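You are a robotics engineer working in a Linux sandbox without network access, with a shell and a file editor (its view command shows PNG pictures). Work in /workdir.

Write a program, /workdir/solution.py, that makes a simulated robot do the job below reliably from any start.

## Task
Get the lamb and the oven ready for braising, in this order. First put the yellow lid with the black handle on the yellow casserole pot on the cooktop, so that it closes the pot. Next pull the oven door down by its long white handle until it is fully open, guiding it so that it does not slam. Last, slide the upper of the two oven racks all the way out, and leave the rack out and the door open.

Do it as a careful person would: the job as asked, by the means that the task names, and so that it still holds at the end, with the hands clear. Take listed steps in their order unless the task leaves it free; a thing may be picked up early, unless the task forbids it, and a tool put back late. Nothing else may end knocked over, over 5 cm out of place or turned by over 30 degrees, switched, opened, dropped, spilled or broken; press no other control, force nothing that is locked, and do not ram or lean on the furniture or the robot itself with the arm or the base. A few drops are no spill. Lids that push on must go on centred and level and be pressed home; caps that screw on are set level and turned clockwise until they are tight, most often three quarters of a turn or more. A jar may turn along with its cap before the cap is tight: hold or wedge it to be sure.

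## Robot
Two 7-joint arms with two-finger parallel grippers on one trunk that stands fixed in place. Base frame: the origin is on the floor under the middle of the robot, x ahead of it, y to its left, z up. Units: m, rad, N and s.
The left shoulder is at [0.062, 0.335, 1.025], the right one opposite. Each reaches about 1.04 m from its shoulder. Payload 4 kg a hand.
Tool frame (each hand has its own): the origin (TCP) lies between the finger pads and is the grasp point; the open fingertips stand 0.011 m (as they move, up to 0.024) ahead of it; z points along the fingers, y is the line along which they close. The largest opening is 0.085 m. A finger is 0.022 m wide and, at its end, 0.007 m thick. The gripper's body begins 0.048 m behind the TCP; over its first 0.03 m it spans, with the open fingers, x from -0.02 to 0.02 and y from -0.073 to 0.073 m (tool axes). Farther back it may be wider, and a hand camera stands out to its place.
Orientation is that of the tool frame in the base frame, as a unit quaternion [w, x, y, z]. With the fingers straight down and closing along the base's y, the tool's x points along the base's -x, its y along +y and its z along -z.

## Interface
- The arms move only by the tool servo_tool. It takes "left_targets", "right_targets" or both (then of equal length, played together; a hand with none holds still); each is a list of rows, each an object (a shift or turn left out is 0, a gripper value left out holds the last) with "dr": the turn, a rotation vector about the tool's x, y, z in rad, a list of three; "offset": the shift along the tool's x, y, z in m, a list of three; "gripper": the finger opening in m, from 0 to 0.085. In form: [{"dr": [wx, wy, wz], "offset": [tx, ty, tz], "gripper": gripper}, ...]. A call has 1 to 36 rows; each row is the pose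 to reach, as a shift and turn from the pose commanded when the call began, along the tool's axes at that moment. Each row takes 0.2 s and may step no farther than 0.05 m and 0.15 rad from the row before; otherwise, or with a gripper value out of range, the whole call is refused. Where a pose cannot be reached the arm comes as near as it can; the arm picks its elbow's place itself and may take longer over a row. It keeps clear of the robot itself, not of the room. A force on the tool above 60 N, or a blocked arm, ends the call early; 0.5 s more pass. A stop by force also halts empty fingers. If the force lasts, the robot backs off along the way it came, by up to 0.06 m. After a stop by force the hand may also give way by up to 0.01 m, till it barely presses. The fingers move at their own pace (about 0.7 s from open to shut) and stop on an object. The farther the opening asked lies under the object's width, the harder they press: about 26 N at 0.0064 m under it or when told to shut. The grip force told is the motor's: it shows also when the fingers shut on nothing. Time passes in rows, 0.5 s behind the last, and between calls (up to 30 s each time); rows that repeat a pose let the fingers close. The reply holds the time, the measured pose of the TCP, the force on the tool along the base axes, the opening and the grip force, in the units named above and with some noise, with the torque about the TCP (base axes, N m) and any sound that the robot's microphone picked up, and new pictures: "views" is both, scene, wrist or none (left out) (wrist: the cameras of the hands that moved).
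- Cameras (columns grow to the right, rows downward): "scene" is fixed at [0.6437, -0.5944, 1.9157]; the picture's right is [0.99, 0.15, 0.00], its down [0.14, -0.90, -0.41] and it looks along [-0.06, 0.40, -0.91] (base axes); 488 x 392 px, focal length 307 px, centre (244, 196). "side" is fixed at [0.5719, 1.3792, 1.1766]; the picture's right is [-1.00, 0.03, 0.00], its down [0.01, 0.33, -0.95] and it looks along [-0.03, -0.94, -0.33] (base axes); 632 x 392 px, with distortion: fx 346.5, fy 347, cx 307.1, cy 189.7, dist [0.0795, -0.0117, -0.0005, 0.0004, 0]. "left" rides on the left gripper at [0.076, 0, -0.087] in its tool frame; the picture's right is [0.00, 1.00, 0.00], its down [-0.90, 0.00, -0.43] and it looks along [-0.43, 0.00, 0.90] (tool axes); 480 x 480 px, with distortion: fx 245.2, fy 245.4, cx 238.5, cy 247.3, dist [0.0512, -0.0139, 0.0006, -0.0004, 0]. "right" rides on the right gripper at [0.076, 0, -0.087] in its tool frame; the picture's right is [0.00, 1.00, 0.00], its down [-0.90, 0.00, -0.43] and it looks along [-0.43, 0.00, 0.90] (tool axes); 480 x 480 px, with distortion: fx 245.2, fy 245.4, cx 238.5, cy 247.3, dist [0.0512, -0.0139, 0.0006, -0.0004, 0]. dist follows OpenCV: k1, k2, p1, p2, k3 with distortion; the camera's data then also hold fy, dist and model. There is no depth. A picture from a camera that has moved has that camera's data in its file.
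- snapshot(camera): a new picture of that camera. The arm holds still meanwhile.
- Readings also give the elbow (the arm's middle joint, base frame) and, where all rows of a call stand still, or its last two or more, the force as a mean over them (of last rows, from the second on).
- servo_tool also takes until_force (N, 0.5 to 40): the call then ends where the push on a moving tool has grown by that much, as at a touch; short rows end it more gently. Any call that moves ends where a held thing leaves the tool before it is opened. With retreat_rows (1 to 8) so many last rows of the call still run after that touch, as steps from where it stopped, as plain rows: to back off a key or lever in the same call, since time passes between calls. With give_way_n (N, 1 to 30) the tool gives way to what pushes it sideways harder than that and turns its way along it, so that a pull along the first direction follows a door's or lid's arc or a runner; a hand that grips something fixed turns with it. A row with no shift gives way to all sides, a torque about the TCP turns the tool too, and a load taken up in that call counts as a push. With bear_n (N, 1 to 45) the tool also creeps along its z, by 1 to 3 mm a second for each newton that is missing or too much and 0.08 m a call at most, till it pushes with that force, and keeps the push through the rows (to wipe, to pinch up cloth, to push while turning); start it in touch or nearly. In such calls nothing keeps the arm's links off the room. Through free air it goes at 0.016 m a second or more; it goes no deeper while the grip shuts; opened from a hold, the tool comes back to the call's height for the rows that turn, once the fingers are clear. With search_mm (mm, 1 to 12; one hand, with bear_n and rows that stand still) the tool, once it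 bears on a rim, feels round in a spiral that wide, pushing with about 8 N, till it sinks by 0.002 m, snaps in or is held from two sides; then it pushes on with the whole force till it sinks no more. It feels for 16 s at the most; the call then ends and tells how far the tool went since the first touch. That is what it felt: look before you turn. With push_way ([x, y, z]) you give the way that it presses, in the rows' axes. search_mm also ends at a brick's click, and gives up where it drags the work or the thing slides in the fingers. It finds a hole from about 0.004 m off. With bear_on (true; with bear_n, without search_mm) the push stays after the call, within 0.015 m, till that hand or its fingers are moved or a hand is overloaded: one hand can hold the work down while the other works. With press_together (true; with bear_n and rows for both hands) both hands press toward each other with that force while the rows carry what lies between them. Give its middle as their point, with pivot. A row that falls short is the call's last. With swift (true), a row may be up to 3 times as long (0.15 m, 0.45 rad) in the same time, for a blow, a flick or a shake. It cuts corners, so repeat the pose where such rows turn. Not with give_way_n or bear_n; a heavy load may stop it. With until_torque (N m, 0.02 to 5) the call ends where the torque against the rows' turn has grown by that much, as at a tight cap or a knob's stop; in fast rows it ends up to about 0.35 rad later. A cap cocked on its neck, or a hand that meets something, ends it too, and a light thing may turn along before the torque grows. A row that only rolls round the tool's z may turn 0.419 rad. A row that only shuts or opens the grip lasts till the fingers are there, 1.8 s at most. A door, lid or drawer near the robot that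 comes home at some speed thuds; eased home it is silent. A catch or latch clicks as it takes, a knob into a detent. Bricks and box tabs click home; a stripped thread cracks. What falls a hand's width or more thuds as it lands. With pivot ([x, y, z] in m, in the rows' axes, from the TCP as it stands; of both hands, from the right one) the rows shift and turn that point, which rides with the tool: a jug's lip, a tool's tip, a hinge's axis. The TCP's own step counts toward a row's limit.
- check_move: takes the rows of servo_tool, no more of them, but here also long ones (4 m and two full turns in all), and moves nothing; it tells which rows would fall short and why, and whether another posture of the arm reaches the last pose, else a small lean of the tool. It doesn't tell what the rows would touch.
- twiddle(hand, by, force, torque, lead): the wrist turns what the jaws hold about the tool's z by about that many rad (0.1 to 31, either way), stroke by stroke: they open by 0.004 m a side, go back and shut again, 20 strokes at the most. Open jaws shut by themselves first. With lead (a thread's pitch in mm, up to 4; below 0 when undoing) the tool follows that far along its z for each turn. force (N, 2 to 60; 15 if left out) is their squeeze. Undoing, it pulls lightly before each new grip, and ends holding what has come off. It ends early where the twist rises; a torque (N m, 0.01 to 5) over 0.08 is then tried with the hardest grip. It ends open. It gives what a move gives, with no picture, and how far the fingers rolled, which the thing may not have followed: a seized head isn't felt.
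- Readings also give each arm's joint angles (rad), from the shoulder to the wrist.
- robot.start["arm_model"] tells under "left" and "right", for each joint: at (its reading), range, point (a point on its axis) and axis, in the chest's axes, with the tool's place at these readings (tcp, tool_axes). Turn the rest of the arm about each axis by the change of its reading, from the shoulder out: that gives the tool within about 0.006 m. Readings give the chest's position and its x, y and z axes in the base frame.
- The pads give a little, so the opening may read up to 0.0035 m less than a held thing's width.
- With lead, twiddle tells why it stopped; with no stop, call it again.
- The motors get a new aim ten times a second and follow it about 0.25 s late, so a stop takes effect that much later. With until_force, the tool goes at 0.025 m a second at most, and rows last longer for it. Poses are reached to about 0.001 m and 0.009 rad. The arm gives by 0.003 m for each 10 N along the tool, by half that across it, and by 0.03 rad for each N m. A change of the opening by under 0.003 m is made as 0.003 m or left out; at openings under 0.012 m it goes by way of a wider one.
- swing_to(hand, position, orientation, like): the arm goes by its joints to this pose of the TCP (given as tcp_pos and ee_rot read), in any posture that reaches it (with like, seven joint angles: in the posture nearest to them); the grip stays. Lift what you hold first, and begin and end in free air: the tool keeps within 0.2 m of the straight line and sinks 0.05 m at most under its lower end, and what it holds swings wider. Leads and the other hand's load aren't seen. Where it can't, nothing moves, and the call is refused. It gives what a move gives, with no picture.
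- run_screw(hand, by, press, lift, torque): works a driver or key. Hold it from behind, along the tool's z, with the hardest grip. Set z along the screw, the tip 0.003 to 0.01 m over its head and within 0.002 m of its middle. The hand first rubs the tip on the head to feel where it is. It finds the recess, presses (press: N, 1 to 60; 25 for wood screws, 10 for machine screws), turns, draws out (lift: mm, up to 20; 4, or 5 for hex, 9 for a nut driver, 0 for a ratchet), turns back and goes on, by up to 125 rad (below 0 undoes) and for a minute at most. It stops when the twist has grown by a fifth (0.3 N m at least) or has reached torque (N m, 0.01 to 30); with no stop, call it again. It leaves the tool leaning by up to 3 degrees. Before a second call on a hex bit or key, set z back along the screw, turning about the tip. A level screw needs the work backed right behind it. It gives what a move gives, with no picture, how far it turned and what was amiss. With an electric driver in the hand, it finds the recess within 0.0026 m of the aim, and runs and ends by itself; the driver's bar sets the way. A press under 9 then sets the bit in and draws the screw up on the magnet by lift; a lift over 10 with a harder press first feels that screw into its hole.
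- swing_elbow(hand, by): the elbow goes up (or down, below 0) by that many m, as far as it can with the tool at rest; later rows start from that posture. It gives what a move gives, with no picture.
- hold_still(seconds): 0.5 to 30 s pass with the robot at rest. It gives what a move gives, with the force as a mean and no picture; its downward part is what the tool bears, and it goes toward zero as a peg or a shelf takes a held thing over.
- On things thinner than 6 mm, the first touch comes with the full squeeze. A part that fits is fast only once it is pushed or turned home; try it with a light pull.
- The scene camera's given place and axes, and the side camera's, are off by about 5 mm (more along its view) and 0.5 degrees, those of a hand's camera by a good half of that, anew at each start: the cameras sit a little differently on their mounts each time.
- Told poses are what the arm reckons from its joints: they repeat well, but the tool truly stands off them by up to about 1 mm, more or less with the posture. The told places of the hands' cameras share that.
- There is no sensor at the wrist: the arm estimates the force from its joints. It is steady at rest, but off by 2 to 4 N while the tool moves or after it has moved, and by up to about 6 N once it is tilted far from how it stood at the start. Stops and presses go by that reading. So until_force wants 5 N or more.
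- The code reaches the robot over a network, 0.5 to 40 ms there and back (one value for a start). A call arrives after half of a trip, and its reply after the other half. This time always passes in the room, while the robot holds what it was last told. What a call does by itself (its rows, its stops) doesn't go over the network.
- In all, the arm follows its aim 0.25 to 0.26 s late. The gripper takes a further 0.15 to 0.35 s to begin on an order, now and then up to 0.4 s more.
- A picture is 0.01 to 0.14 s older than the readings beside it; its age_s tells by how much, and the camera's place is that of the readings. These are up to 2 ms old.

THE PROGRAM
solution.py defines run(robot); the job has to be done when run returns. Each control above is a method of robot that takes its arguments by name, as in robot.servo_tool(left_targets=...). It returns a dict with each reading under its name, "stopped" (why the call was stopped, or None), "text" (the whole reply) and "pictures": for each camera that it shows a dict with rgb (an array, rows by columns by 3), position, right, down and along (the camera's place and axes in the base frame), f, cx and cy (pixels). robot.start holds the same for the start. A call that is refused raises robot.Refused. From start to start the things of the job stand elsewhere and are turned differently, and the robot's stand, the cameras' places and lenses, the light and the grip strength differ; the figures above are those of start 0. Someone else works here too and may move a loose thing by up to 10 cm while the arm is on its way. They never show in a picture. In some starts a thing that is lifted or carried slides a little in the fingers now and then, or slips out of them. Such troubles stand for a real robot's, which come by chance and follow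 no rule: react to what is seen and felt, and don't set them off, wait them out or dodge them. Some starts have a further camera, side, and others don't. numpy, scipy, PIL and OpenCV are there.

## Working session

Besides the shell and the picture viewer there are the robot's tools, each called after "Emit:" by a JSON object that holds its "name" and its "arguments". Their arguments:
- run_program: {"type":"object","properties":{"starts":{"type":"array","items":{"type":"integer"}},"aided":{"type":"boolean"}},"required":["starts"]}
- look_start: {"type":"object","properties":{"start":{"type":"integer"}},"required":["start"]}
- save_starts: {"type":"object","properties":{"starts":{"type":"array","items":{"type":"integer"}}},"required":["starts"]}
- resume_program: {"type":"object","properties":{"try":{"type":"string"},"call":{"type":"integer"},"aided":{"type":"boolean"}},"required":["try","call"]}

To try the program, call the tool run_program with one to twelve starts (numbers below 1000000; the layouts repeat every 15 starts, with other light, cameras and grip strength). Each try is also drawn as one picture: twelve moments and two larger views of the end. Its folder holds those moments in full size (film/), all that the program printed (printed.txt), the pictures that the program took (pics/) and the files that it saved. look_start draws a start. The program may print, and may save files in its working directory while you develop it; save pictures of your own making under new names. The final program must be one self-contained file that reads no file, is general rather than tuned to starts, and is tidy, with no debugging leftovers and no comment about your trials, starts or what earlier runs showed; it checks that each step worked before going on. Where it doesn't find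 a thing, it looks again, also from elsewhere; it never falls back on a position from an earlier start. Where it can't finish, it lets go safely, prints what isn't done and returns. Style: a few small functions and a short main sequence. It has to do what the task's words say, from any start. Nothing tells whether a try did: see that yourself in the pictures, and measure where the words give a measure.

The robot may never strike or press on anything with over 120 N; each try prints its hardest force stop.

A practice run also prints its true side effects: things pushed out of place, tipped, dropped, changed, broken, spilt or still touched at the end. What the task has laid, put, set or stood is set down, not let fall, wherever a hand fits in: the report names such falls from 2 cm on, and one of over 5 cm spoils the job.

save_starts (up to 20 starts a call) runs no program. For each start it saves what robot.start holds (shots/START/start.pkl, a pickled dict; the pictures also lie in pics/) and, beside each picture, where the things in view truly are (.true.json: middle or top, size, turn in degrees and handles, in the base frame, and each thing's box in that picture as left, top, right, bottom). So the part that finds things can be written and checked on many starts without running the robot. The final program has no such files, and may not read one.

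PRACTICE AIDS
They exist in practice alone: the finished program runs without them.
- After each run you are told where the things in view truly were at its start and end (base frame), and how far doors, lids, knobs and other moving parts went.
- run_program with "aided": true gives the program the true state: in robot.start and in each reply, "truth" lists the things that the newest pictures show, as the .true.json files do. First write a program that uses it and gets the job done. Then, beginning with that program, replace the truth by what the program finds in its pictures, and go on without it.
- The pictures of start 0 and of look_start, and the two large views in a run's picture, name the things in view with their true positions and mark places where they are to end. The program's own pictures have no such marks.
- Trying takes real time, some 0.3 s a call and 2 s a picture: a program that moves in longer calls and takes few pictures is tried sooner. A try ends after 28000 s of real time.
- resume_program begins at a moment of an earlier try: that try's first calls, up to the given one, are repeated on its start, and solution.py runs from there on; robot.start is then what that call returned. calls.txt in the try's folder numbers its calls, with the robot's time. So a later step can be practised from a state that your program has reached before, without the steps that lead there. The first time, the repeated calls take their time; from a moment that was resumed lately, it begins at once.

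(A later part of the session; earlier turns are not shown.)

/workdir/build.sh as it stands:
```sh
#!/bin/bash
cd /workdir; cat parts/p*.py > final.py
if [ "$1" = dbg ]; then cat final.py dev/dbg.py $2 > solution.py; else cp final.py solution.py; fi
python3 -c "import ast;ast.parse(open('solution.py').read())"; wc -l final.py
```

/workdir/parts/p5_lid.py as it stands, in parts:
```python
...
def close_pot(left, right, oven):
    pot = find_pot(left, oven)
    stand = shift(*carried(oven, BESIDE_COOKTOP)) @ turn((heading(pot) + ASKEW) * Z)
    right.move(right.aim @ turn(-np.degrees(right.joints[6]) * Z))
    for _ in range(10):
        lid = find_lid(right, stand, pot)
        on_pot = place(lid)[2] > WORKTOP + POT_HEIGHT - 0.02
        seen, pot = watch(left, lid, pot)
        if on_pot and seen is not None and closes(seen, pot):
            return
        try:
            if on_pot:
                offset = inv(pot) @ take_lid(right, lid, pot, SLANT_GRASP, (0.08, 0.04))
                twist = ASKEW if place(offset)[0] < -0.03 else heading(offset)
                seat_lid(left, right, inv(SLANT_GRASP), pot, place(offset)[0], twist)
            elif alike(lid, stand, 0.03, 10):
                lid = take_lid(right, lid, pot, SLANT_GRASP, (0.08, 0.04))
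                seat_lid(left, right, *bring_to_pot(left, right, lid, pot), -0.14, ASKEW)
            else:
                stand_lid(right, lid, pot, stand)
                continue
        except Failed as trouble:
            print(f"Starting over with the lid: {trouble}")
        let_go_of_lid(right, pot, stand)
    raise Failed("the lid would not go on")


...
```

Emit:
{"name": "run_program", "arguments": {"starts": [1,0], "aided": true}}

```text
start 1: the program ran to its end; ended at 16 s after 9 calls; force stops 0; side effects: none; picture: runs/024_start1/film.png
truly, at the start (base frame, m): casserole lid middle [0.302, -0.441, 0.952], turned 33.0 degrees; casserole pot middle [0.958, -0.345, 0.97], turned -150.0 degrees; oven door middle [0.869, 0.092, 0.516], turned to -0.0 degrees (shut 0.0, open 88.0); front right burner knob middle [0.632, -0.109, 0.848], turned to 0.0 degrees (shut 0.0, open 190.0)
truly, at the end (base frame, m): casserole lid middle [0.302, -0.441, 0.952], turned 33.0 degrees; casserole pot middle [0.958, -0.345, 0.97], turned -150.0 degrees; oven door middle [0.869, 0.092, 0.516], turned to -0.0 degrees (shut 0.0, open 88.0); back right burner knob middle [0.703, -0.038, 0.848], turned to 0.0 degrees (shut 0.0, open 190.0); front right burner knob middle [0.632, -0.109, 0.848], turned to 0.0 degrees (shut 0.0, open 190.0); onion wedge middle [0.907, -0.293, 0.969], turned -1.0 degrees; oven dial middle [0.851, 0.111, 0.848], turned to 0.0 degrees (shut 0.0, open 240.0); onion wedge middle [0.953, -0.267, 0.97], turned 27.0 degrees; lamb shank middle [0.908, -0.33, 0.952], turned -146.0 degrees; onion wedge middle [0.987, -0.307, 0.981], turned 167.0 degrees; lamb shank middle [1.025, -0.303, 0.956], turned 117.0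 degrees; lamb shank middle [0.944, -0.391, 0.952], turned 31.0 degrees
truly, parts that move: oven door turns from 0 (shut) to 88 (open) degrees: -0 at the start, -0 to -0 on the way, -0 at the end; front right burner knob turns from 0 (shut) to 190 (open) degrees: 0 at the start, 0 to 0 on the way, 0 at the end; oven dial turns from 0 (shut) to 240 (open) degrees: 0 at the start, 0 to 0 on the way, 0 at the end; back right burner knob turns from 0 (shut) to 190 (open) degrees: 0 at the start, 0 to 0 on the way, 0 at the end; back left burner knob turns from 0 (shut) to 190 (open) degrees: 0 at the start, 0 to 0 on the way, 0 at the end
Stopped: the right hand fell short of a pose. Not done: lid on the pot, oven door open, upper rack out.

start 0: the program ran to its end; ended at 17 s after 9 calls; force stops 0; side effects: none; picture: runs/024_start0/film.png
truly, at the start (base frame, m): casserole lid middle [0.435, -0.354, 0.952], turned 27.0 degrees; casserole pot middle [0.922, -0.38, 0.97], turned -150.0 degrees; oven door middle [0.834, 0.057, 0.516], turned to -0.0 degrees (shut 0.0, open 88.0); front right burner knob middle [0.597, -0.144, 0.848], turned to 0.0 degrees (shut 0.0, open 190.0)
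truly, at the end (base frame, m): casserole lid middle [0.435, -0.354, 0.952], turned 27.0 degrees; casserole pot middle [0.922, -0.38, 0.97], turned -150.0 degrees; oven door middle [0.834, 0.057, 0.516], turned to -0.0 degrees (shut 0.0, open 88.0); back right burner knob middle [0.667, -0.073, 0.848], turned to 0.0 degrees (shut 0.0, open 190.0); front right burner knob middle [0.597, -0.144, 0.848], turned to 0.0 degrees (shut 0.0, open 190.0); oven dial middle [0.816, 0.075, 0.848], turned to 0.0 degrees (shut 0.0, open 240.0); onion wedge middle [0.872, -0.328, 0.969], turned -1.0 degrees; onion wedge middle [0.917, -0.302, 0.97], turned 27.0 degrees; lamb shank middle [0.873, -0.366, 0.952], turned -146.0 degrees; onion wedge middle [0.951, -0.343, 0.981], turned 167.0 degrees; lamb shank middle [0.989, -0.338, 0.956], turned 117.0 degrees; lamb shank middle [0.909, -0.426, 0.952], turned 31.0 degrees
truly, parts that move: oven door turns from 0 (shut) to 88 (open) degrees: -0 at the start, -0 to -0 on the way, -0 at the end; front right burner knob turns from 0 (shut) to 190 (open) degrees: 0 at the start, 0 to 0 on the way, 0 at the end; oven dial turns from 0 (shut) to 240 (open) degrees: 0 at the start, 0 to 0 on the way, 0 at the end; back right burner knob turns from 0 (shut) to 190 (open) degrees: 0 at the start, 0 to 0 on the way, 0 at the end; back left burner knob turns from 0 (shut) to 190 (open) degrees: 0 at the start, 0 to 0 on the way, 0 at the end; front left burner knob turns from 0 (shut) to 190 (open) degrees: 0 at the start, 0 to 0 on the way, 0 at the end
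Stopped: the right hand fell short of a pose. Not done: lid on the pot, oven door open, upper rack out.
```

```bash
cd /workdir; cat runs/024_start1/log.txt | cut -c1-250
```

```text
   4.6 l find_oven:388          p=[0.5504 0.33   1.1702] F=[ 0.3 -1.7  0.2] op=0.0851 q=[-0.22  0.01  0.16  1.78 -0.81  0.93  1.26] 
   LOOK 0 left find_oven:389  lid [0.302, -0.441, 0.952] 33.0 0   pot [0.958, -0.345, 0.97] -150.0 0  door [0.869, 0.092, 0.516]   -0.0
       oven [ 0.8548  0.0966 -0.0032] 44.7 0.7 [0.99 0.25 0.18 0.12] 0.7
   6.6 l find_oven:392          p=[0.5799 0.3744 0.9414] F=[ 2.  -1.  -1.6] op=0.0851 q=[-0.82  0.64 -0.3   1.97 -1.3   0.87  2.45] 
   LOOK 1 left find_oven:393  lid [0.302, -0.441, 0.952] 33.0 0   pot [0.958, -0.345, 0.97] -150.0 0  door [0.869, 0.092, 0.516]   -0.0
       oven [ 0.8516  0.0988 -0.0006] 44.8 0.2 [1.   0.57 0.56 0.49] 0.7
   8.5 l find_oven:394          p=[0.5794 0.3756 1.1619] F=[ 0.7 -1.4 -1.2] op=0.0851 q=[-0.8   0.28 -0.24  1.65 -1.03  1.19  1.76] 
  10.4 l find_pot:404           p=[0.7677 0.1824 1.151 ] F=[ 1.2 -1.4 -1. ] op=0.0851 q=[-0.38  0.6  -0.43  1.45 -1.34  0.66  1.86] 
   LOOK 2 left find_pot:405  lid [0.302, -0.441, 0.952] 33.0 0   pot [0.958, -0.345, 0.97] -150.0 0  door [0.869, 0.092, 0.516]   -0.0
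       pot [ 0.951  -0.3481  0.9161] 30.2 0.2 [0.92 0.9  0.41 0.24] 0.7
  12.5 l find_pot:408           p=[ 0.7349 -0.0576  1.091 ] F=[ 0.7 -0.1 -0.9] op=0.0851 q=[-0.09  0.81 -0.61  1.42 -1.58  0.49  2.24] 
  16.0 r close_pot:534          p=[ 0.3624 -0.0982  1.1821] F=[-2.1 -0.8 -0.4] op=0.0851 q=[-0.11  0.73 -1.9   1.21  0.79  2.05  3.06]  right hand out of reach, approached as far as the arm can: row 12 (row 12: joint 6, 7 at its end (1 
```

```bash
cd /workdir; sed -i 's/turn(-np.degrees(right.joints\[6\]) \* Z)/turn(np.degrees(right.joints[6]) * Z)/' parts/p5_lid.py; ./build.sh dbg
```

```text
721 final.py
```

Emit:
{"name": "run_program", "arguments": {"starts": [1], "aided": true}}

```text
start 1: the program ran to its end; ended at 84 s after 58 calls; force stops 0; side effects: none; picture: runs/025_start1/film.png
truly, at the start (base frame, m): casserole lid middle [0.302, -0.441, 0.952], turned 33.0 degrees; casserole pot middle [0.958, -0.345, 0.97], turned -150.0 degrees; oven door middle [0.869, 0.092, 0.516], turned to -0.0 degrees (shut 0.0, open 88.0); front right burner knob middle [0.632, -0.109, 0.848], turned to 0.0 degrees (shut 0.0, open 190.0)
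truly, at the end (base frame, m): casserole lid middle [0.959, -0.346, 1.058], turned 30.0 degrees; casserole pot middle [0.958, -0.345, 0.97], turned -150.0 degrees; oven door middle [0.869, 0.092, 0.516], turned to -0.0 degrees (shut 0.0, open 88.0); back right burner knob middle [0.703, -0.038, 0.848], turned to 0.0 degrees (shut 0.0, open 190.0); front right burner knob middle [0.632, -0.109, 0.848], turned to 0.0 degrees (shut 0.0, open 190.0); mushroom gills middle [0.401, -0.737, 0.958], turned -115.0 degrees; mushroom gills middle [0.417, -0.748, 0.958], turned -115.0 degrees; mushroom gills middle [0.383, -0.732, 0.958], turned -115.0 degrees; mushroom stem middle [0.389, -0.764, 0.969], turned -115.0 degrees; mushroom gills middle [0.42, -0.761, 0.958], turned -115.0 degrees; oven dial middle [0.851, 0.111, 0.848], turned to 0.0 degrees (shut 0.0, open 240.0); mushroom gills middle [0.371, -0.738, 0.958], turned -115.0 degrees; portobello mushroom middle [0.389, -0.764, 0.951], turned -115.0 degrees; mushroom gills middle [0.361, -0.757, 0.958], turned -115.0 degrees; mushroom gills middle [0.358, -0.773, 0.958], turned -115.0 degrees; mushroom gills middle [0.388, -0.794, 0.958], turned -115.0 degrees
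truly, parts that move: oven door turns from 0 (shut) to 88 (open) degrees: -0 at the start, -0 to -0 on the way, -0 at the end; front right burner knob turns from 0 (shut) to 190 (open) degrees: 0 at the start, 0 to 0 on the way, 0 at the end; oven dial turns from 0 (shut) to 240 (open) degrees: 0 at the start, 0 to 0 on the way, 0 at the end; back right burner knob turns from 0 (shut) to 190 (open) degrees: 0 at the start, 0 to 0 on the way, 0 at the end; back left burner knob turns from 0 (shut) to 190 (open) degrees: 0 at the start, 0 to 0 on the way, 0 at the end; top kitchen unit drawer slides from 0 (shut) to 635 (open) mm: 0 at the start, 0 to 0 on the way, 0 at the end; second kitchen unit drawer slides from 0 (shut) to 635 (open) mm: 0 at the start, 0 to 0 on the way, 0 at the end
Stopped: the lid was not found. Not done: lid on the pot, oven door open, upper rack out.
```

```bash
cd /workdir; tail -n +13 runs/025_start1/log.txt | sed -E 's/  +/ /g; s/ pot \[[^]]*\] -150.0 0//; s/ door \[[^]]*\]/ door/' | cut -c1-190
```

```text
 20.6 r find_lid:429 p=[ 0.5821 -0.4097 1.2153] F=[-2.9 2.7 -0.8] op=0.0851 q=[ 0.03 0.41 0.54 0.86 -0.4 1.72 0.7 ] 
 LOOK 3 right find_lid:431 lid [0.302, -0.441, 0.952] 33.0 0 door -0.0
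 lid [ 0.7646 -0.4437 1.0395] 131.9 7.7 [0.27 0.25 0.12 0.12 0.12 0.09] 0.7
 LOOK 4 scene find_lid:431 lid [0.302, -0.441, 0.952] 33.0 0 door -0.0
 lid [ 0.2944 -0.4376 0.9236] 33.1 0.6 [0.97 0.88 0.69 0.35 0.23 0.22] 0.7
 LOOK 5 left watch:486 lid [0.302, -0.441, 0.952] 33.0 0 door -0.0
 pot [ 0.9505 -0.3464 0.9153] 30.5 0.1 [0.89 0.89 0.88 0.88 0.26] 0.45
 lid [ 0.2944 -0.4376 0.915 ] 33.1 0.0 [0.] 0.45
 23.7 r take_lid:449 p=[ 0.2938 -0.4379 1.1828] F=[-2. 2.9 0.2] op=0.0851 q=[ 0.13 -0.16 0.45 1.55 0.07 1.73 0.91] 
 LOOK 6 right take_lid:450 lid [0.302, -0.441, 0.952] 33.0 0 door -0.0
 lid [ 0.2961 -0.4391 0.9142] 33.1 0.4 [0.87 0.87 0.27 0.24 0.06] 0.45
 25.2 r take_lid:449 p=[ 0.2961 -0.4387 1.063 ] F=[-2.9 3.3 -0.6] op=0.0851 q=[ 0.16 -0.14 0.52 1.92 0.07 1.35 0.91] 
 LOOK 7 right take_lid:450 lid [0.302, -0.441, 0.952] 33.0 0 door -0.0
 lid [ 0.2963 -0.4385 0.9138] 33.0 0.2 [0.87 0.87 0.25 0.11 0.1 ] 0.45
 26.5 r take_lid:449 p=[ 0.2958 -0.4385 1.023 ] F=[-2.2 1.5 0.6] op=0.0851 q=[ 0.15 -0.11 0.53 2.03 0.06 1.21 0.93] 
 LOOK 8 right take_lid:450 lid [0.302, -0.441, 0.952] 33.0 0 door -0.0
 lid [ 0.2958 -0.4388 0.9137] 32.8 0.2 [0.79 0.79 0.79 0.26 0.08] 0.45
 28.9 r take_lid:456 p=[ 0.2955 -0.4388 0.9825] F=[-2. 1.7 -0.3] op=0.0851 q=[ 0.14 -0.06 0.55 2.13 0.03 1.06 0.96] 
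 30.6 r take_lid:458 p=[ 0.2968 -0.4406 0.9841] F=[-0.5 -2. 1.1] op=0.0216 q=[ 0.14 -0.06 0.55 2.13 0.04 1.06 0.97] 
 31.8 r stand_lid:474 p=[ 0.2952 -0.4385 1.0079] F=[ -2.7 0.5 -16.5] op=0.0216 q=[ 0.14 -0.09 0.53 2.07 0.05 1.16 0.94] 
 35.0 r stand_lid:475 p=[ 0.5823 -0.4102 1.0086] F=[ -3.2 1.7 -18.1] op=0.0216 q=[ 0.12 0.58 0.5 1.24 -0.27 1.4 0.72] 
 37.0 r set_down:465 p=[ 0.5823 -0.4099 0.9842] F=[ -3.6 0.8 -13.8] op=0.0216 q=[ 0.12 0.59 0.49 1.3 -0.28 1.32 0.72] stopped in row 7 (right hand): the force on the tool changed by as much 
 39.2 r set_down:466 p=[ 0.5821 -0.4094 0.9831] F=[-1.5 2.2 0.4] op=0.0851 q=[ 0.12 0.59 0.49 1.3 -0.28 1.32 0.72] 
 40.2 r set_down:467 p=[ 0.5821 -0.4094 1.0628] F=[-1.7 2.2 -1.1] op=0.0851 q=[ 0.1 0.55 0.49 1.1 -0.25 1.55 0.69] 
 41.6 r find_lid:429 p=[ 0.5829 -0.4084 1.2145] F=[-0.6 2.8 -0.8] op=0.0851 q=[ 0. 0.41 0.46 0.86 -0.35 1.71 0.67] 
 LOOK 9 right find_lid:431 lid [0.587, -0.408, 0.952] 20.0 0 door -0.0
 lid [ 0.5821 -0.4057 0.9144] 20.3 0.4 [0.97 0.97 0.97 0.97 0.41 0.22] 0.7
 LOOK 10 left watch:486 lid [0.587, -0.408, 0.952] 20.0 0 door -0.0
 pot [ 0.9504 -0.3459 0.9155] 29.9 0.0 [0.91 0.9 0.89 0.89 0.25] 0.45
 lid [ 0.5793 -0.4063 0.9184] 20.0 0.8 [0.95] 0.45
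 45.2 r take_lid:449 p=[ 0.4986 -0.4368 1.0316] F=[-2.2 0.1 -0.4] op=0.0851 q=[-0.58 0.2 0.28 2.3 -1.54 0.98 2.38] 
 LOOK 11 right take_lid:450 lid [0.587, -0.408, 0.952] 20.0 0 door -0.0
 lid [ 0.585 -0.4038 0.9126] 20.4 0.3 [1. 1. 0.15 0.13 0.08] 0.45
 46.5 r take_lid:449 p=[ 0.5337 -0.4222 1.0104] F=[-2. 1.2 -0.8] op=0.0851 q=[-0.5 0.28 0.23 2.29 -1.69 0.92 2.45] 
 LOOK 12 right take_lid:450 lid [0.587, -0.408, 0.952] 20.0 0 door -0.0
 lid [ 0.5849 -0.404 0.9128] 20.4 0.3 [0.91 0.91 0.15 0.04 0.03] 0.45
 48.9 r take_lid:456 p=[ 0.5666 -0.4107 0.9903] F=[-2.8 -0.3 0.3] op=0.0851 q=[-0.44 0.36 0.2 2.26 -1.82 0.88 2.52] 
 50.8 r take_lid:458 p=[ 0.567 -0.4148 0.991 ] F=[-1. -3.4 3. ] op=0.0221 q=[-0.44 0.36 0.21 2.25 -1.82 0.88 2.52] 
 53.3 r bring_to_pot:496 p=[ 0.567 -0.4112 1.1306] F=[ -3.6 0.3 -17.5] op=0.0221 q=[-0.4 0.08 0.21 2. -1.3 0.83 1.8 ] 
 56.1 r bring_to_pot:498 p=[ 0.767 -0.4483 1.1311] F=[ -3.2 0.3 -16.9] op=0.0221 q=[-0.31 0.51 0.2 1.41 -1.24 0.79 1.52] 
 LOOK 13 left watch:486 lid [0.787, -0.441, 1.092] 20.0 1 door -0.0
 pot [ 0.9506 -0.3459 0.9158] 29.2 0.1 [0.88 0.86 0.86 0.21 0.11] 0.45
 lid [ 0.7806 -0.4427 1.0557] 19.9 1.5 [0.79] 0.45
 LOOK 14 right bring_to_pot:502 lid [0.787, -0.441, 1.092] 20.0 1 door -0.0
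 61.2 r seat_lid:513 p=[ 0.935 -0.3557 1.102 ] F=[-2.4 1.2 -9.7] op=0.0221 q=[-0.07 0.89 0.31 0.77 -1.03 0.78 1. ] 
 LOOK 15 left watch:486 lid [0.954, -0.349, 1.062] 19.0 0 door -0.0
 pot [ 0.9515 -0.3473 0.9138] 29.9 0.1 [0.95 0.95 0.95 0.25 0.24] 0.45
 lid [ 0.9467 -0.3483 1.0254] 20.2 1.8 [0.49] 0.45
 63.5 r seat_lid:518 p=[ 0.9408 -0.3568 1.1004] F=[-1.8 0.5 -7.2] op=0.0221 q=[-0.18 1. 0.25 0.52 -1.04 0.98 1.06] 
 66.9 r seat_lid:523 p=[ 0.9415 -0.3561 1.0985] F=[-2. 2.7 -6.3] op=0.0221 q=[-0.18 1.01 0.24 0.52 -1.04 0.98 1.06] 
 68.3 r set_down:465 p=[ 0.9406 -0.3561 1.0982] F=[-0.5 2.6 -6.2] op=0.0221 q=[-0.18 1. 0.22 0.57 -1.05 0.95 1.1 ] stopped in row 4 (right hand): the force on the tool changed by as much as 
 71.0 r set_down:466 p=[ 0.941 -0.3556 1.0924] F=[-2.3 0.1 1.1] op=0.0851 q=[-0.18 1.01 0.23 0.54 -1.03 0.97 1.08] 
 71.9 r set_down:467 p=[ 0.8971 -0.3813 1.1446] F=[-4.2 0.6 -1.1] op=0.0851 q=[-0.22 0.87 0.21 0.67 -1.02 1.02 1.11] 
 74.2 r find_lid:429 p=[ 0.5827 -0.4099 1.2171] F=[-2. 1.4 0.1] op=0.0851 q=[ 0.02 0.41 0.51 0.86 -0.39 1.72 0.69] 
 LOOK 16 right find_lid:431 lid [0.959, -0.346, 1.058] 30.0 0 door -0.0
 lid [ 0.7767 -0.4398 0.9954] 133.3 5.6 [0.25 0.15 0.15 0.13 0.07 0.04] 0.7
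 LOOK 17 scene find_lid:431 lid [0.959, -0.346, 1.058] 30.0 0 door -0.0
 lid [ 0.9549 -0.3663 0.9768] 37.3 4.9 [0.59 0.53 0.42 0.28 0.23 0.2 ] 0.7
 77.3 r find_lid:429 p=[ 0.3955 -0.4799 1.2172] F=[-3.6 4.1 -0.3] op=0.0851 q=[-0.07 0.01 0.55 1.33 -0.22 1.65 0.93] 
 LOOK 18 right find_lid:431 lid [0.959, -0.346, 1.058] 30.0 0 door -0.0
 lid [ 0.5471 -0.696 0.9681] 135.9 0.2 [0.21 0.1 0.06 0.06 0.05 0.05] 0.7
 LOOK 19 scene find_lid:431 lid [0.959, -0.346, 1.058] 30.0 0 door -0.0
 lid [ 0.9553 -0.3668 0.9761] 37.1 5.0 [0.55 0.55 0.46 0.37 0.37 0.33] 0.7
 80.5 r find_lid:429 p=[ 0.4375 -0.3053 1.218 ] F=[-0.7 1.3 1. ] op=0.0851 q=[ 0.2 -0.01 0.22 1.35 -0.09 1.56 0.35] 
 LOOK 20 right find_lid:431 lid [0.959, -0.346, 1.058] 30.0 0 door -0.0
 lid [ 0.6596 -0.2609 0.9721] 133.9 6.9 [0.22 0.17 0.08 0.07 0.07 0.03] 0.7
 LOOK 21 scene find_lid:431 lid [0.959, -0.346, 1.058] 30.0 0 door -0.0
 lid [ 0.9554 -0.3652 0.9773] 38.5 4.3 [0.61 0.55 0.45 0.43 0.4 0.38] 0.7
 83.6 r find_lid:429 p=[ 0.4935 -0.6041 1.216 ] F=[-2.4 0. -0.5] op=0.0851 q=[-0.44 0.44 0.56 0.81 -0.5 1.84 1.13] 
 LOOK 22 right find_lid:431 lid [0.959, -0.346, 1.058] 30.0 0 door -0.0
 lid [ 0.6444 -0.8112 0.9197] 143.3 2.4 [0.12 0.11 0.08 0.07 0.07 0.06] 0.7
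 LOOK 23 scene find_lid:431 lid [0.959, -0.346, 1.058] 30.0 0 door -0.0
 lid [ 0.9556 -0.367 0.9757] 37.0 4.9 [0.58 0.55 0.5 0.45 0.38 0.34] 0.7
```

```bash
cd /workdir; ls; cat build.sh; wc -l parts/*; cat parts/p1_geometry.py parts/p2_models.py parts/p3_vision.py
```

```text
build.sh
dev
final.py
parts
pics
runs
shots
solution.py
start0
#!/bin/bash
cd /workdir; cat parts/p*.py > final.py
if [ "$1" = dbg ]; then cat final.py dev/dbg.py $2 > solution.py; else cp final.py solution.py; fi
python3 -c "import ast;ast.parse(open('solution.py').read())"; wc -l final.py
   58 parts/p1_geometry.py
   76 parts/p2_models.py
  162 parts/p3_vision.py
   77 parts/p4_hand.py
  190 parts/p5_lid.py
  158 parts/p6_oven.py
  721 total
"""Close the casserole pot, open the oven door and slide the upper rack out.

Poses are 4 x 4 matrices in the base frame, lengths are in metres and angles in degrees.
The right hand puts the lid on while the left one watches; the left hand works the oven.
"""
from collections import namedtuple

import cv2
import numpy as np
from scipy.ndimage import gaussian_filter1d, maximum_filter
from scipy.spatial.transform import Rotation

X, Y, Z = np.eye(3)
inv, norm = np.linalg.inv, np.linalg.norm


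class Failed(Exception):
    """A step could not be finished."""


# ---------------------------------------------------------------- poses

def shift(x=0.0, y=0.0, z=0.0):
    pose = np.eye(4)
    pose[:3, 3] = x, y, z
    return pose


def turn(rotation_vector):
    pose = np.eye(4)
    pose[:3, :3] = Rotation.from_rotvec(rotation_vector, degrees=True).as_matrix()
    return pose


def place(pose):
    return pose[:3, 3]


def spin(pose):
    return Rotation.from_matrix(pose[:3, :3]).as_rotvec(degrees=True)


def heading(pose):
    return np.degrees(np.arctan2(pose[1, 0], pose[0, 0]))


def tilt(pose):
    return np.degrees(np.arccos(min(pose[2, 2], 1.0)))


def carried(pose, points):
    return points @ pose[:3, :3].T + place(pose)


def lean(angle):
    """The tool leaning from straight down toward +x, its camera on the upper side."""
    return turn(-angle * Y) @ turn(180 * X)


# ---------------------------------------------------------------- what the things look like
# A model has convex parts, each richer in its colour than what lies round it, and patches
# (colour, points that have it, points that lack it) for a first rough search.
# Lid and pot: origin under the middle, x along the handle or the ears.
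# Oven: origin on the floor under the middle of the hinge, x along the hinge, y out of the oven.

Part = namedtuple("Part", "colour points")
Model = namedtuple("Model", "parts patches play")

YELLOW, DARK = np.array([0, 1, -1.0]), np.full(3, -1 / 6)
CLEAR_EDGE = 6                      # change of shade per pixel
FINGER_ROW = 265                    # a hand camera sees its own fingers below this row
SURE, LIKELY = 0.7, 0.45            # shares of an outline that count as a find, and as a find again
CELL = 0.01                         # grid of the rough search

WORKTOP = 0.915
STRAP_HEIGHT = 0.068                # middle of the lid's handle
STRAP_WIDTH = 0.022
FLANGE = 0.004                      # how far the lid reaches into the pot
POT_HEIGHT = 0.110
HINGE_HEIGHT = 0.239
HANDLE = np.array([0, 0.056, 0.506])  # the door's bar, from the hinge
HANDLE_WIDTH = 0.023
DOOR_INSIDE = -0.045                # inner face of the door, from the hinge
DOOR_OPEN = 88
RACK_FRONT = -0.059
RACK_TRAVEL = 0.27
RACK_BAR = 0.008


def oval(length, width, height, power=3.15, count=48):
    angle = np.linspace(0, 2 * np.pi, count, endpoint=False)
    x, y = np.cos(angle), np.sin(angle)
    radius = (abs(x) ** power + abs(y) ** power) ** (-1 / power)
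    return np.column_stack([length * radius * x, width * radius * y, np.full(count, height)])


def lattice(xs, ys, zs):
    return np.array([(x, y, z) for x in xs for y in ys for z in zs], float)


def lid_model():
    dome = np.vstack([oval(0.142 - inset, 0.104 - inset, z) for inset, z in
                      ((0, 0.004), (0.0008, 0.014), (0.0028, 0.024), (0.013, 0.031), (0.04, 0.035))])
    strands = np.array([oval(0.0787 + out, 0.0344 + out, y, 3.5)[:25, [0, 2, 1]] + 0.033 * Z
                        for y, out, _ in oval(0.0115, 0.0045, 0, count=12)])
    strap = [Part(DARK, strands[:, i:j + 1].reshape(-1, 3)) for i, j in ((0, 5), (5, 8), (8, 16), (16, 19), (19, 24))]
    along = np.linspace(-0.06, 0.06, 7)
    patches = [(YELLOW, oval(0.12, 0.085, 0.025, count=20), oval(0.165, 0.125, 0.015, count=20)),
               (DARK, lattice(along, [0], [STRAP_HEIGHT]), lattice(along, [-0.035, 0.035], [STRAP_HEIGHT]))]
    return Model([Part(YELLOW, dome), *strap], patches, np.array([0.03, 0.03, 0.02, 8, 8, 15]))


def pot_model():
    wall = np.vstack([oval(*ring, 3.25) for ring in
                      ((0.110, 0.0785, 0), (0.1193, 0.087, 0.012), (0.124, 0.0907, 0.035), (0.1312, 0.096, 0.095))])
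    lip = np.vstack([oval(0.1367, 0.101, z, 3.25) for z in (0.0985, 0.109)])
    ear = np.vstack([lattice([x], [-y, y], [0.09, 0.101]) for x, y in ((0.156, 0.0336), (0.13, 0.053))])
    patches = [(YELLOW, np.vstack([oval(0.115, 0.08, 0.02, count=16), oval(0.127, 0.092, 0.08, count=16)]),
                np.vstack([oval(0.18, 0.14, z, count=16) for z in (0, 0.12)]))]
    parts = [Part(YELLOW, points) for points in (wall, lip, ear, ear * (-1, 1, 1))]
    return Model(parts, patches, np.array([0.03, 0.03, 0.004, 0.5, 0.5, 15]))


def oven_model():
    window = lattice([-0.24, 0.24], [0.005], [0.378, 0.647])
    across = np.linspace(-0.21, 0.21, 7)
    patches = [(DARK, lattice(across, [0.005], [0.42, 0.6]), lattice(across, [0.005], [0.33, 0.72])),
               (DARK, lattice([-0.21, 0.21], [0.005], [0.42, 0.6]), lattice([-0.27, 0.27], [0.005], [0.42, 0.6])),
               (DARK, lattice(1.5 * across, [-0.03], [WORKTOP]), lattice(1.5 * across, [0.01], [WORKTOP]))]
    return Model([Part(DARK, window)], patches, np.array([0.03, 0.03, 0.004, 0.5, 0.5, 5]))


LID, POT, OVEN = lid_model(), pot_model(), oven_model()


# ---------------------------------------------------------------- seeing

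class View:
    """A picture with its camera."""

    def __init__(self, picture, on_hand):
        self.picture = picture
        self.rgb = cv2.GaussianBlur(picture["rgb"].astype(np.float32), (0, 0), 0.7)
        self.axes = np.column_stack([picture[key] for key in ("right", "down", "along")])
        height, width = self.rgb.shape[:2]
        self.corner = np.array([width - 2, FINGER_ROW if on_hand else height - 2])

    def rays(self, points):
        local = (points - self.picture["position"]) @ self.axes
        return local[..., :2] / np.maximum(local[..., 2:], 0.01)

    def pixels(self, points):
        lens = self.picture
        x, y = np.moveaxis(self.rays(points), -1, 0)
        k1, k2, p1, p2, k3 = lens.get("dist", np.zeros(5))
        r2 = np.minimum(x * x + y * y, 2.5)
        radial = 1 + r2 * (k1 + r2 * (k2 + r2 * k3))
        u = x * radial + 2 * p1 * x * y + p2 * (r2 + 2 * x * x)
        v = y * radial + 2 * p2 * x * y + p1 * (r2 + 2 * y * y)
        return np.stack([lens["cx"] + lens["f"] * u, lens["cy"] + lens.get("fy", lens["f"]) * v], -1) - 0.5

    def shows(self, pixels):
        return np.all((pixels > 1) & (pixels < self.corner), -1)

    def shade(self, pixels, colour):
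        """How much of that colour a two-dimensional array of pixels has."""
        grid = pixels.astype(np.float32)
        return cv2.remap(self.rgb, grid, None, cv2.INTER_LINEAR, borderMode=cv2.BORDER_REPLICATE) @ colour


def hull(view, pose, points):
    rays = view.rays(carried(pose, points)).astype(np.float32)
    order = cv2.convexHull(rays, returnPoints=False)[:, 0]
    return order, rays[order]


def outline(view, model, pose, others):
    """Yield, part by part, the uncovered points of the outline with their outward normals in the picture."""
    for part in model.parts:
        order, _ = hull(view, pose, part.points)
        loop = part.points[np.append(order, order[0])]
        run = np.append(0, np.cumsum(norm(np.diff(view.pixels(carried(pose, loop)), axis=0), axis=1)))
        at = np.linspace(0, run[-1], int(np.clip(run[-1] / 5, 4, 120)), endpoint=False) + 0.3
        points, ahead = (np.column_stack([np.interp(at + step, run, c) for c in loop.T]) for step in (0, 0.3))
        way = view.pixels(carried(pose, ahead)) - view.pixels(carried(pose, points))
        normals = way[:, ::-1] * (1, -1) / (norm(way, axis=1, keepdims=True) + 1e-9)
        rays = view.rays(carried(pose, points)) + 0.004 * normals
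        free = np.ones(len(points), bool)
        for thing, where in [(model, pose), *others]:
            for cover in thing.parts:
                if cover is not part and cover.colour is part.colour:
                    polygon = hull(view, where, cover.points)[1]
                    free &= [cv2.pointPolygonTest(polygon, tuple(ray), False) < 0 for ray in rays]
        if free.any():
            yield part.colour, points[free], normals[free]


def edges(view, model, pose, others, reach):
    """Model points, normals, the nearby edge's place along each normal, and a weight (NaN: out of sight)."""
    steps = np.arange(-reach - 3, reach + 3.1, 0.5)
    found = []
    for colour, points, normals in outline(view, model, pose, others):
        pixels = view.pixels(carried(pose, points))
        profile = view.shade(pixels[:, None] + steps[:, None] * normals[:, None], colour)
        fall = -2 * gaussian_filter1d(profile, 1.5, axis=1, order=1)
        best = np.argmax((fall * np.exp(-0.5 * (steps / reach) ** 2))[:, 6:-6], axis=1) + 6
        before, peak, after = (fall[np.arange(len(best)), best + k] for k in (-1, 0, 1))
        offset = steps[best] + np.clip(0.25 * (after - before) / np.maximum(2 * peak - before - after, 1e-6), -0.5, 0.5)
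        weight = np.where(view.shows(pixels), np.clip(peak / CLEAR_EDGE - 0.3, 0, 1), np.nan)
        found.append((points, normals, np.sum(pixels * normals, 1) + offset, weight))
    return [np.concatenate(column) for column in zip(*found)]


def fit(view, model, guess, others=(), play=None, reaches=(16, 12, 8, 6, 4, 3, 3)):
    """Fit the model's outline to the picture; play is how far it may shift and turn in its own axes.

    Returns the pose and the share of the outline that the picture bears out.
    """
    play = model.play if play is None else np.array(play)

    def posed(change):
        return guess @ shift(*(change * play)[:3]) @ turn((change * play)[3:])

    def misses(change):
        return np.sum(view.pixels(carried(posed(change), points)) * normals, 1) - targets

    change = np.zeros(6)
    for reach in reaches:
        points, normals, targets, weight = edges(view, model, posed(change), others, reach)
        for _ in range(3):
            miss = misses(change)
            slope = np.column_stack([(misses(change + 0.01 * e) - miss) / 0.01 for e in np.eye(6)])
            trust = np.nan_to_num(weight) / (1 + (4 * miss / reach) ** 2) * (1.5 / reach) ** 2
            change -= np.linalg.solve(slope.T * trust @ slope + np.eye(6), slope.T * trust @ miss + change)
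    in_sight = max(np.isfinite(weight).sum(), 0.4 * len(weight))
    return posed(change), np.sum((weight > 0.3) & (abs(misses(change)) < 1.3)) / in_sight


def candidates(view, model, around, reach, headings, count=4):
    """The upright poses near a point at which the model's patches of colour suit the picture best."""
    pad = int(max(norm(points[:, :2], axis=1).max() for pair in model.patches for points in pair[1:]) / CELL) + 1
    size = 2 * int(reach / CELL) + 1
    ticks = (np.arange(size + 2 * pad) - size // 2 - pad) * CELL
    grid = around + ticks[:, None, None] * X + ticks[None, :, None] * Y

    def mean_shade(colour, points):
        total = np.zeros((2, len(headings), size, size), np.float32)
        for height in np.unique(points[:, 2]):
            pixels = view.pixels(grid + height * Z)
            layer = np.float32(view.shows(pixels) * [view.shade(pixels, colour), np.ones(grid.shape[:2])])
            for k, angle in enumerate(headings):
                cells = carried(turn(angle * Z), points[points[:, 2] == height])[:, :2] / CELL
                for i, j in np.rint(cells).astype(int) + pad:
                    total[:, k] += layer[:, i:i + size, j:j + size]
        return total[0] / np.maximum(total[1], 1), total[1] / len(points)

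    score = 1.0
    for colour, inside, outside in model.patches:
        (inner, inner_seen), (outer, outer_seen) = mean_shade(colour, inside), mean_shade(colour, outside)
        score = score * np.maximum(inner - outer, 0) * np.minimum(2 * np.minimum(inner_seen, outer_seen), 1) ** 2
    peaks = np.argwhere((score == maximum_filter(score, 5)) & (score > 0))
    peaks = sorted(peaks, key=lambda peak: -score[tuple(peak)])[:count]
    return [shift(*grid[i + pad, j + pad]) @ turn(headings[k] * Z) for k, i, j in peaks]


def search(view, model, around, reach, headings, others=()):
    """The best fit among the candidates, or None if the picture bears out too little of it."""
    return best_of(view, model, candidates(view, model, around, reach, headings), others, SURE)


def best_of(view, model, guesses, others, least, play=None):
    pose, share = max((fit(view, model, guess, others, play) for guess in guesses),
                      key=lambda result: result[1], default=(None, 0))
    return pose if share >= least else None


def locate(view, model, guess, others=(), play=None):
    """Find a thing again, at the guess or shifted on its support; None if it is not there."""
    headings = heading(guess) + np.arange(-60, 61, 10)
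    guesses = [guess, *candidates(view, model, place(guess), 0.15, headings)]
    return best_of(view, model, guesses, others, LIKELY, play)


def upright(pose, height):
    return shift(*place(pose)[:2], height) @ turn(heading(pose) * Z)


def facing(pose, angle):
    """Of a lid's or pot's two ends, put the one nearer to that heading in front."""
    return pose if np.cos(np.radians(heading(pose) - angle)) >= 0 else pose @ turn(180 * Z)


def alike(pose, other, distance, angle):
    change = inv(pose) @ other
    return norm(place(change)) < distance and norm(spin(change)) < angle
```

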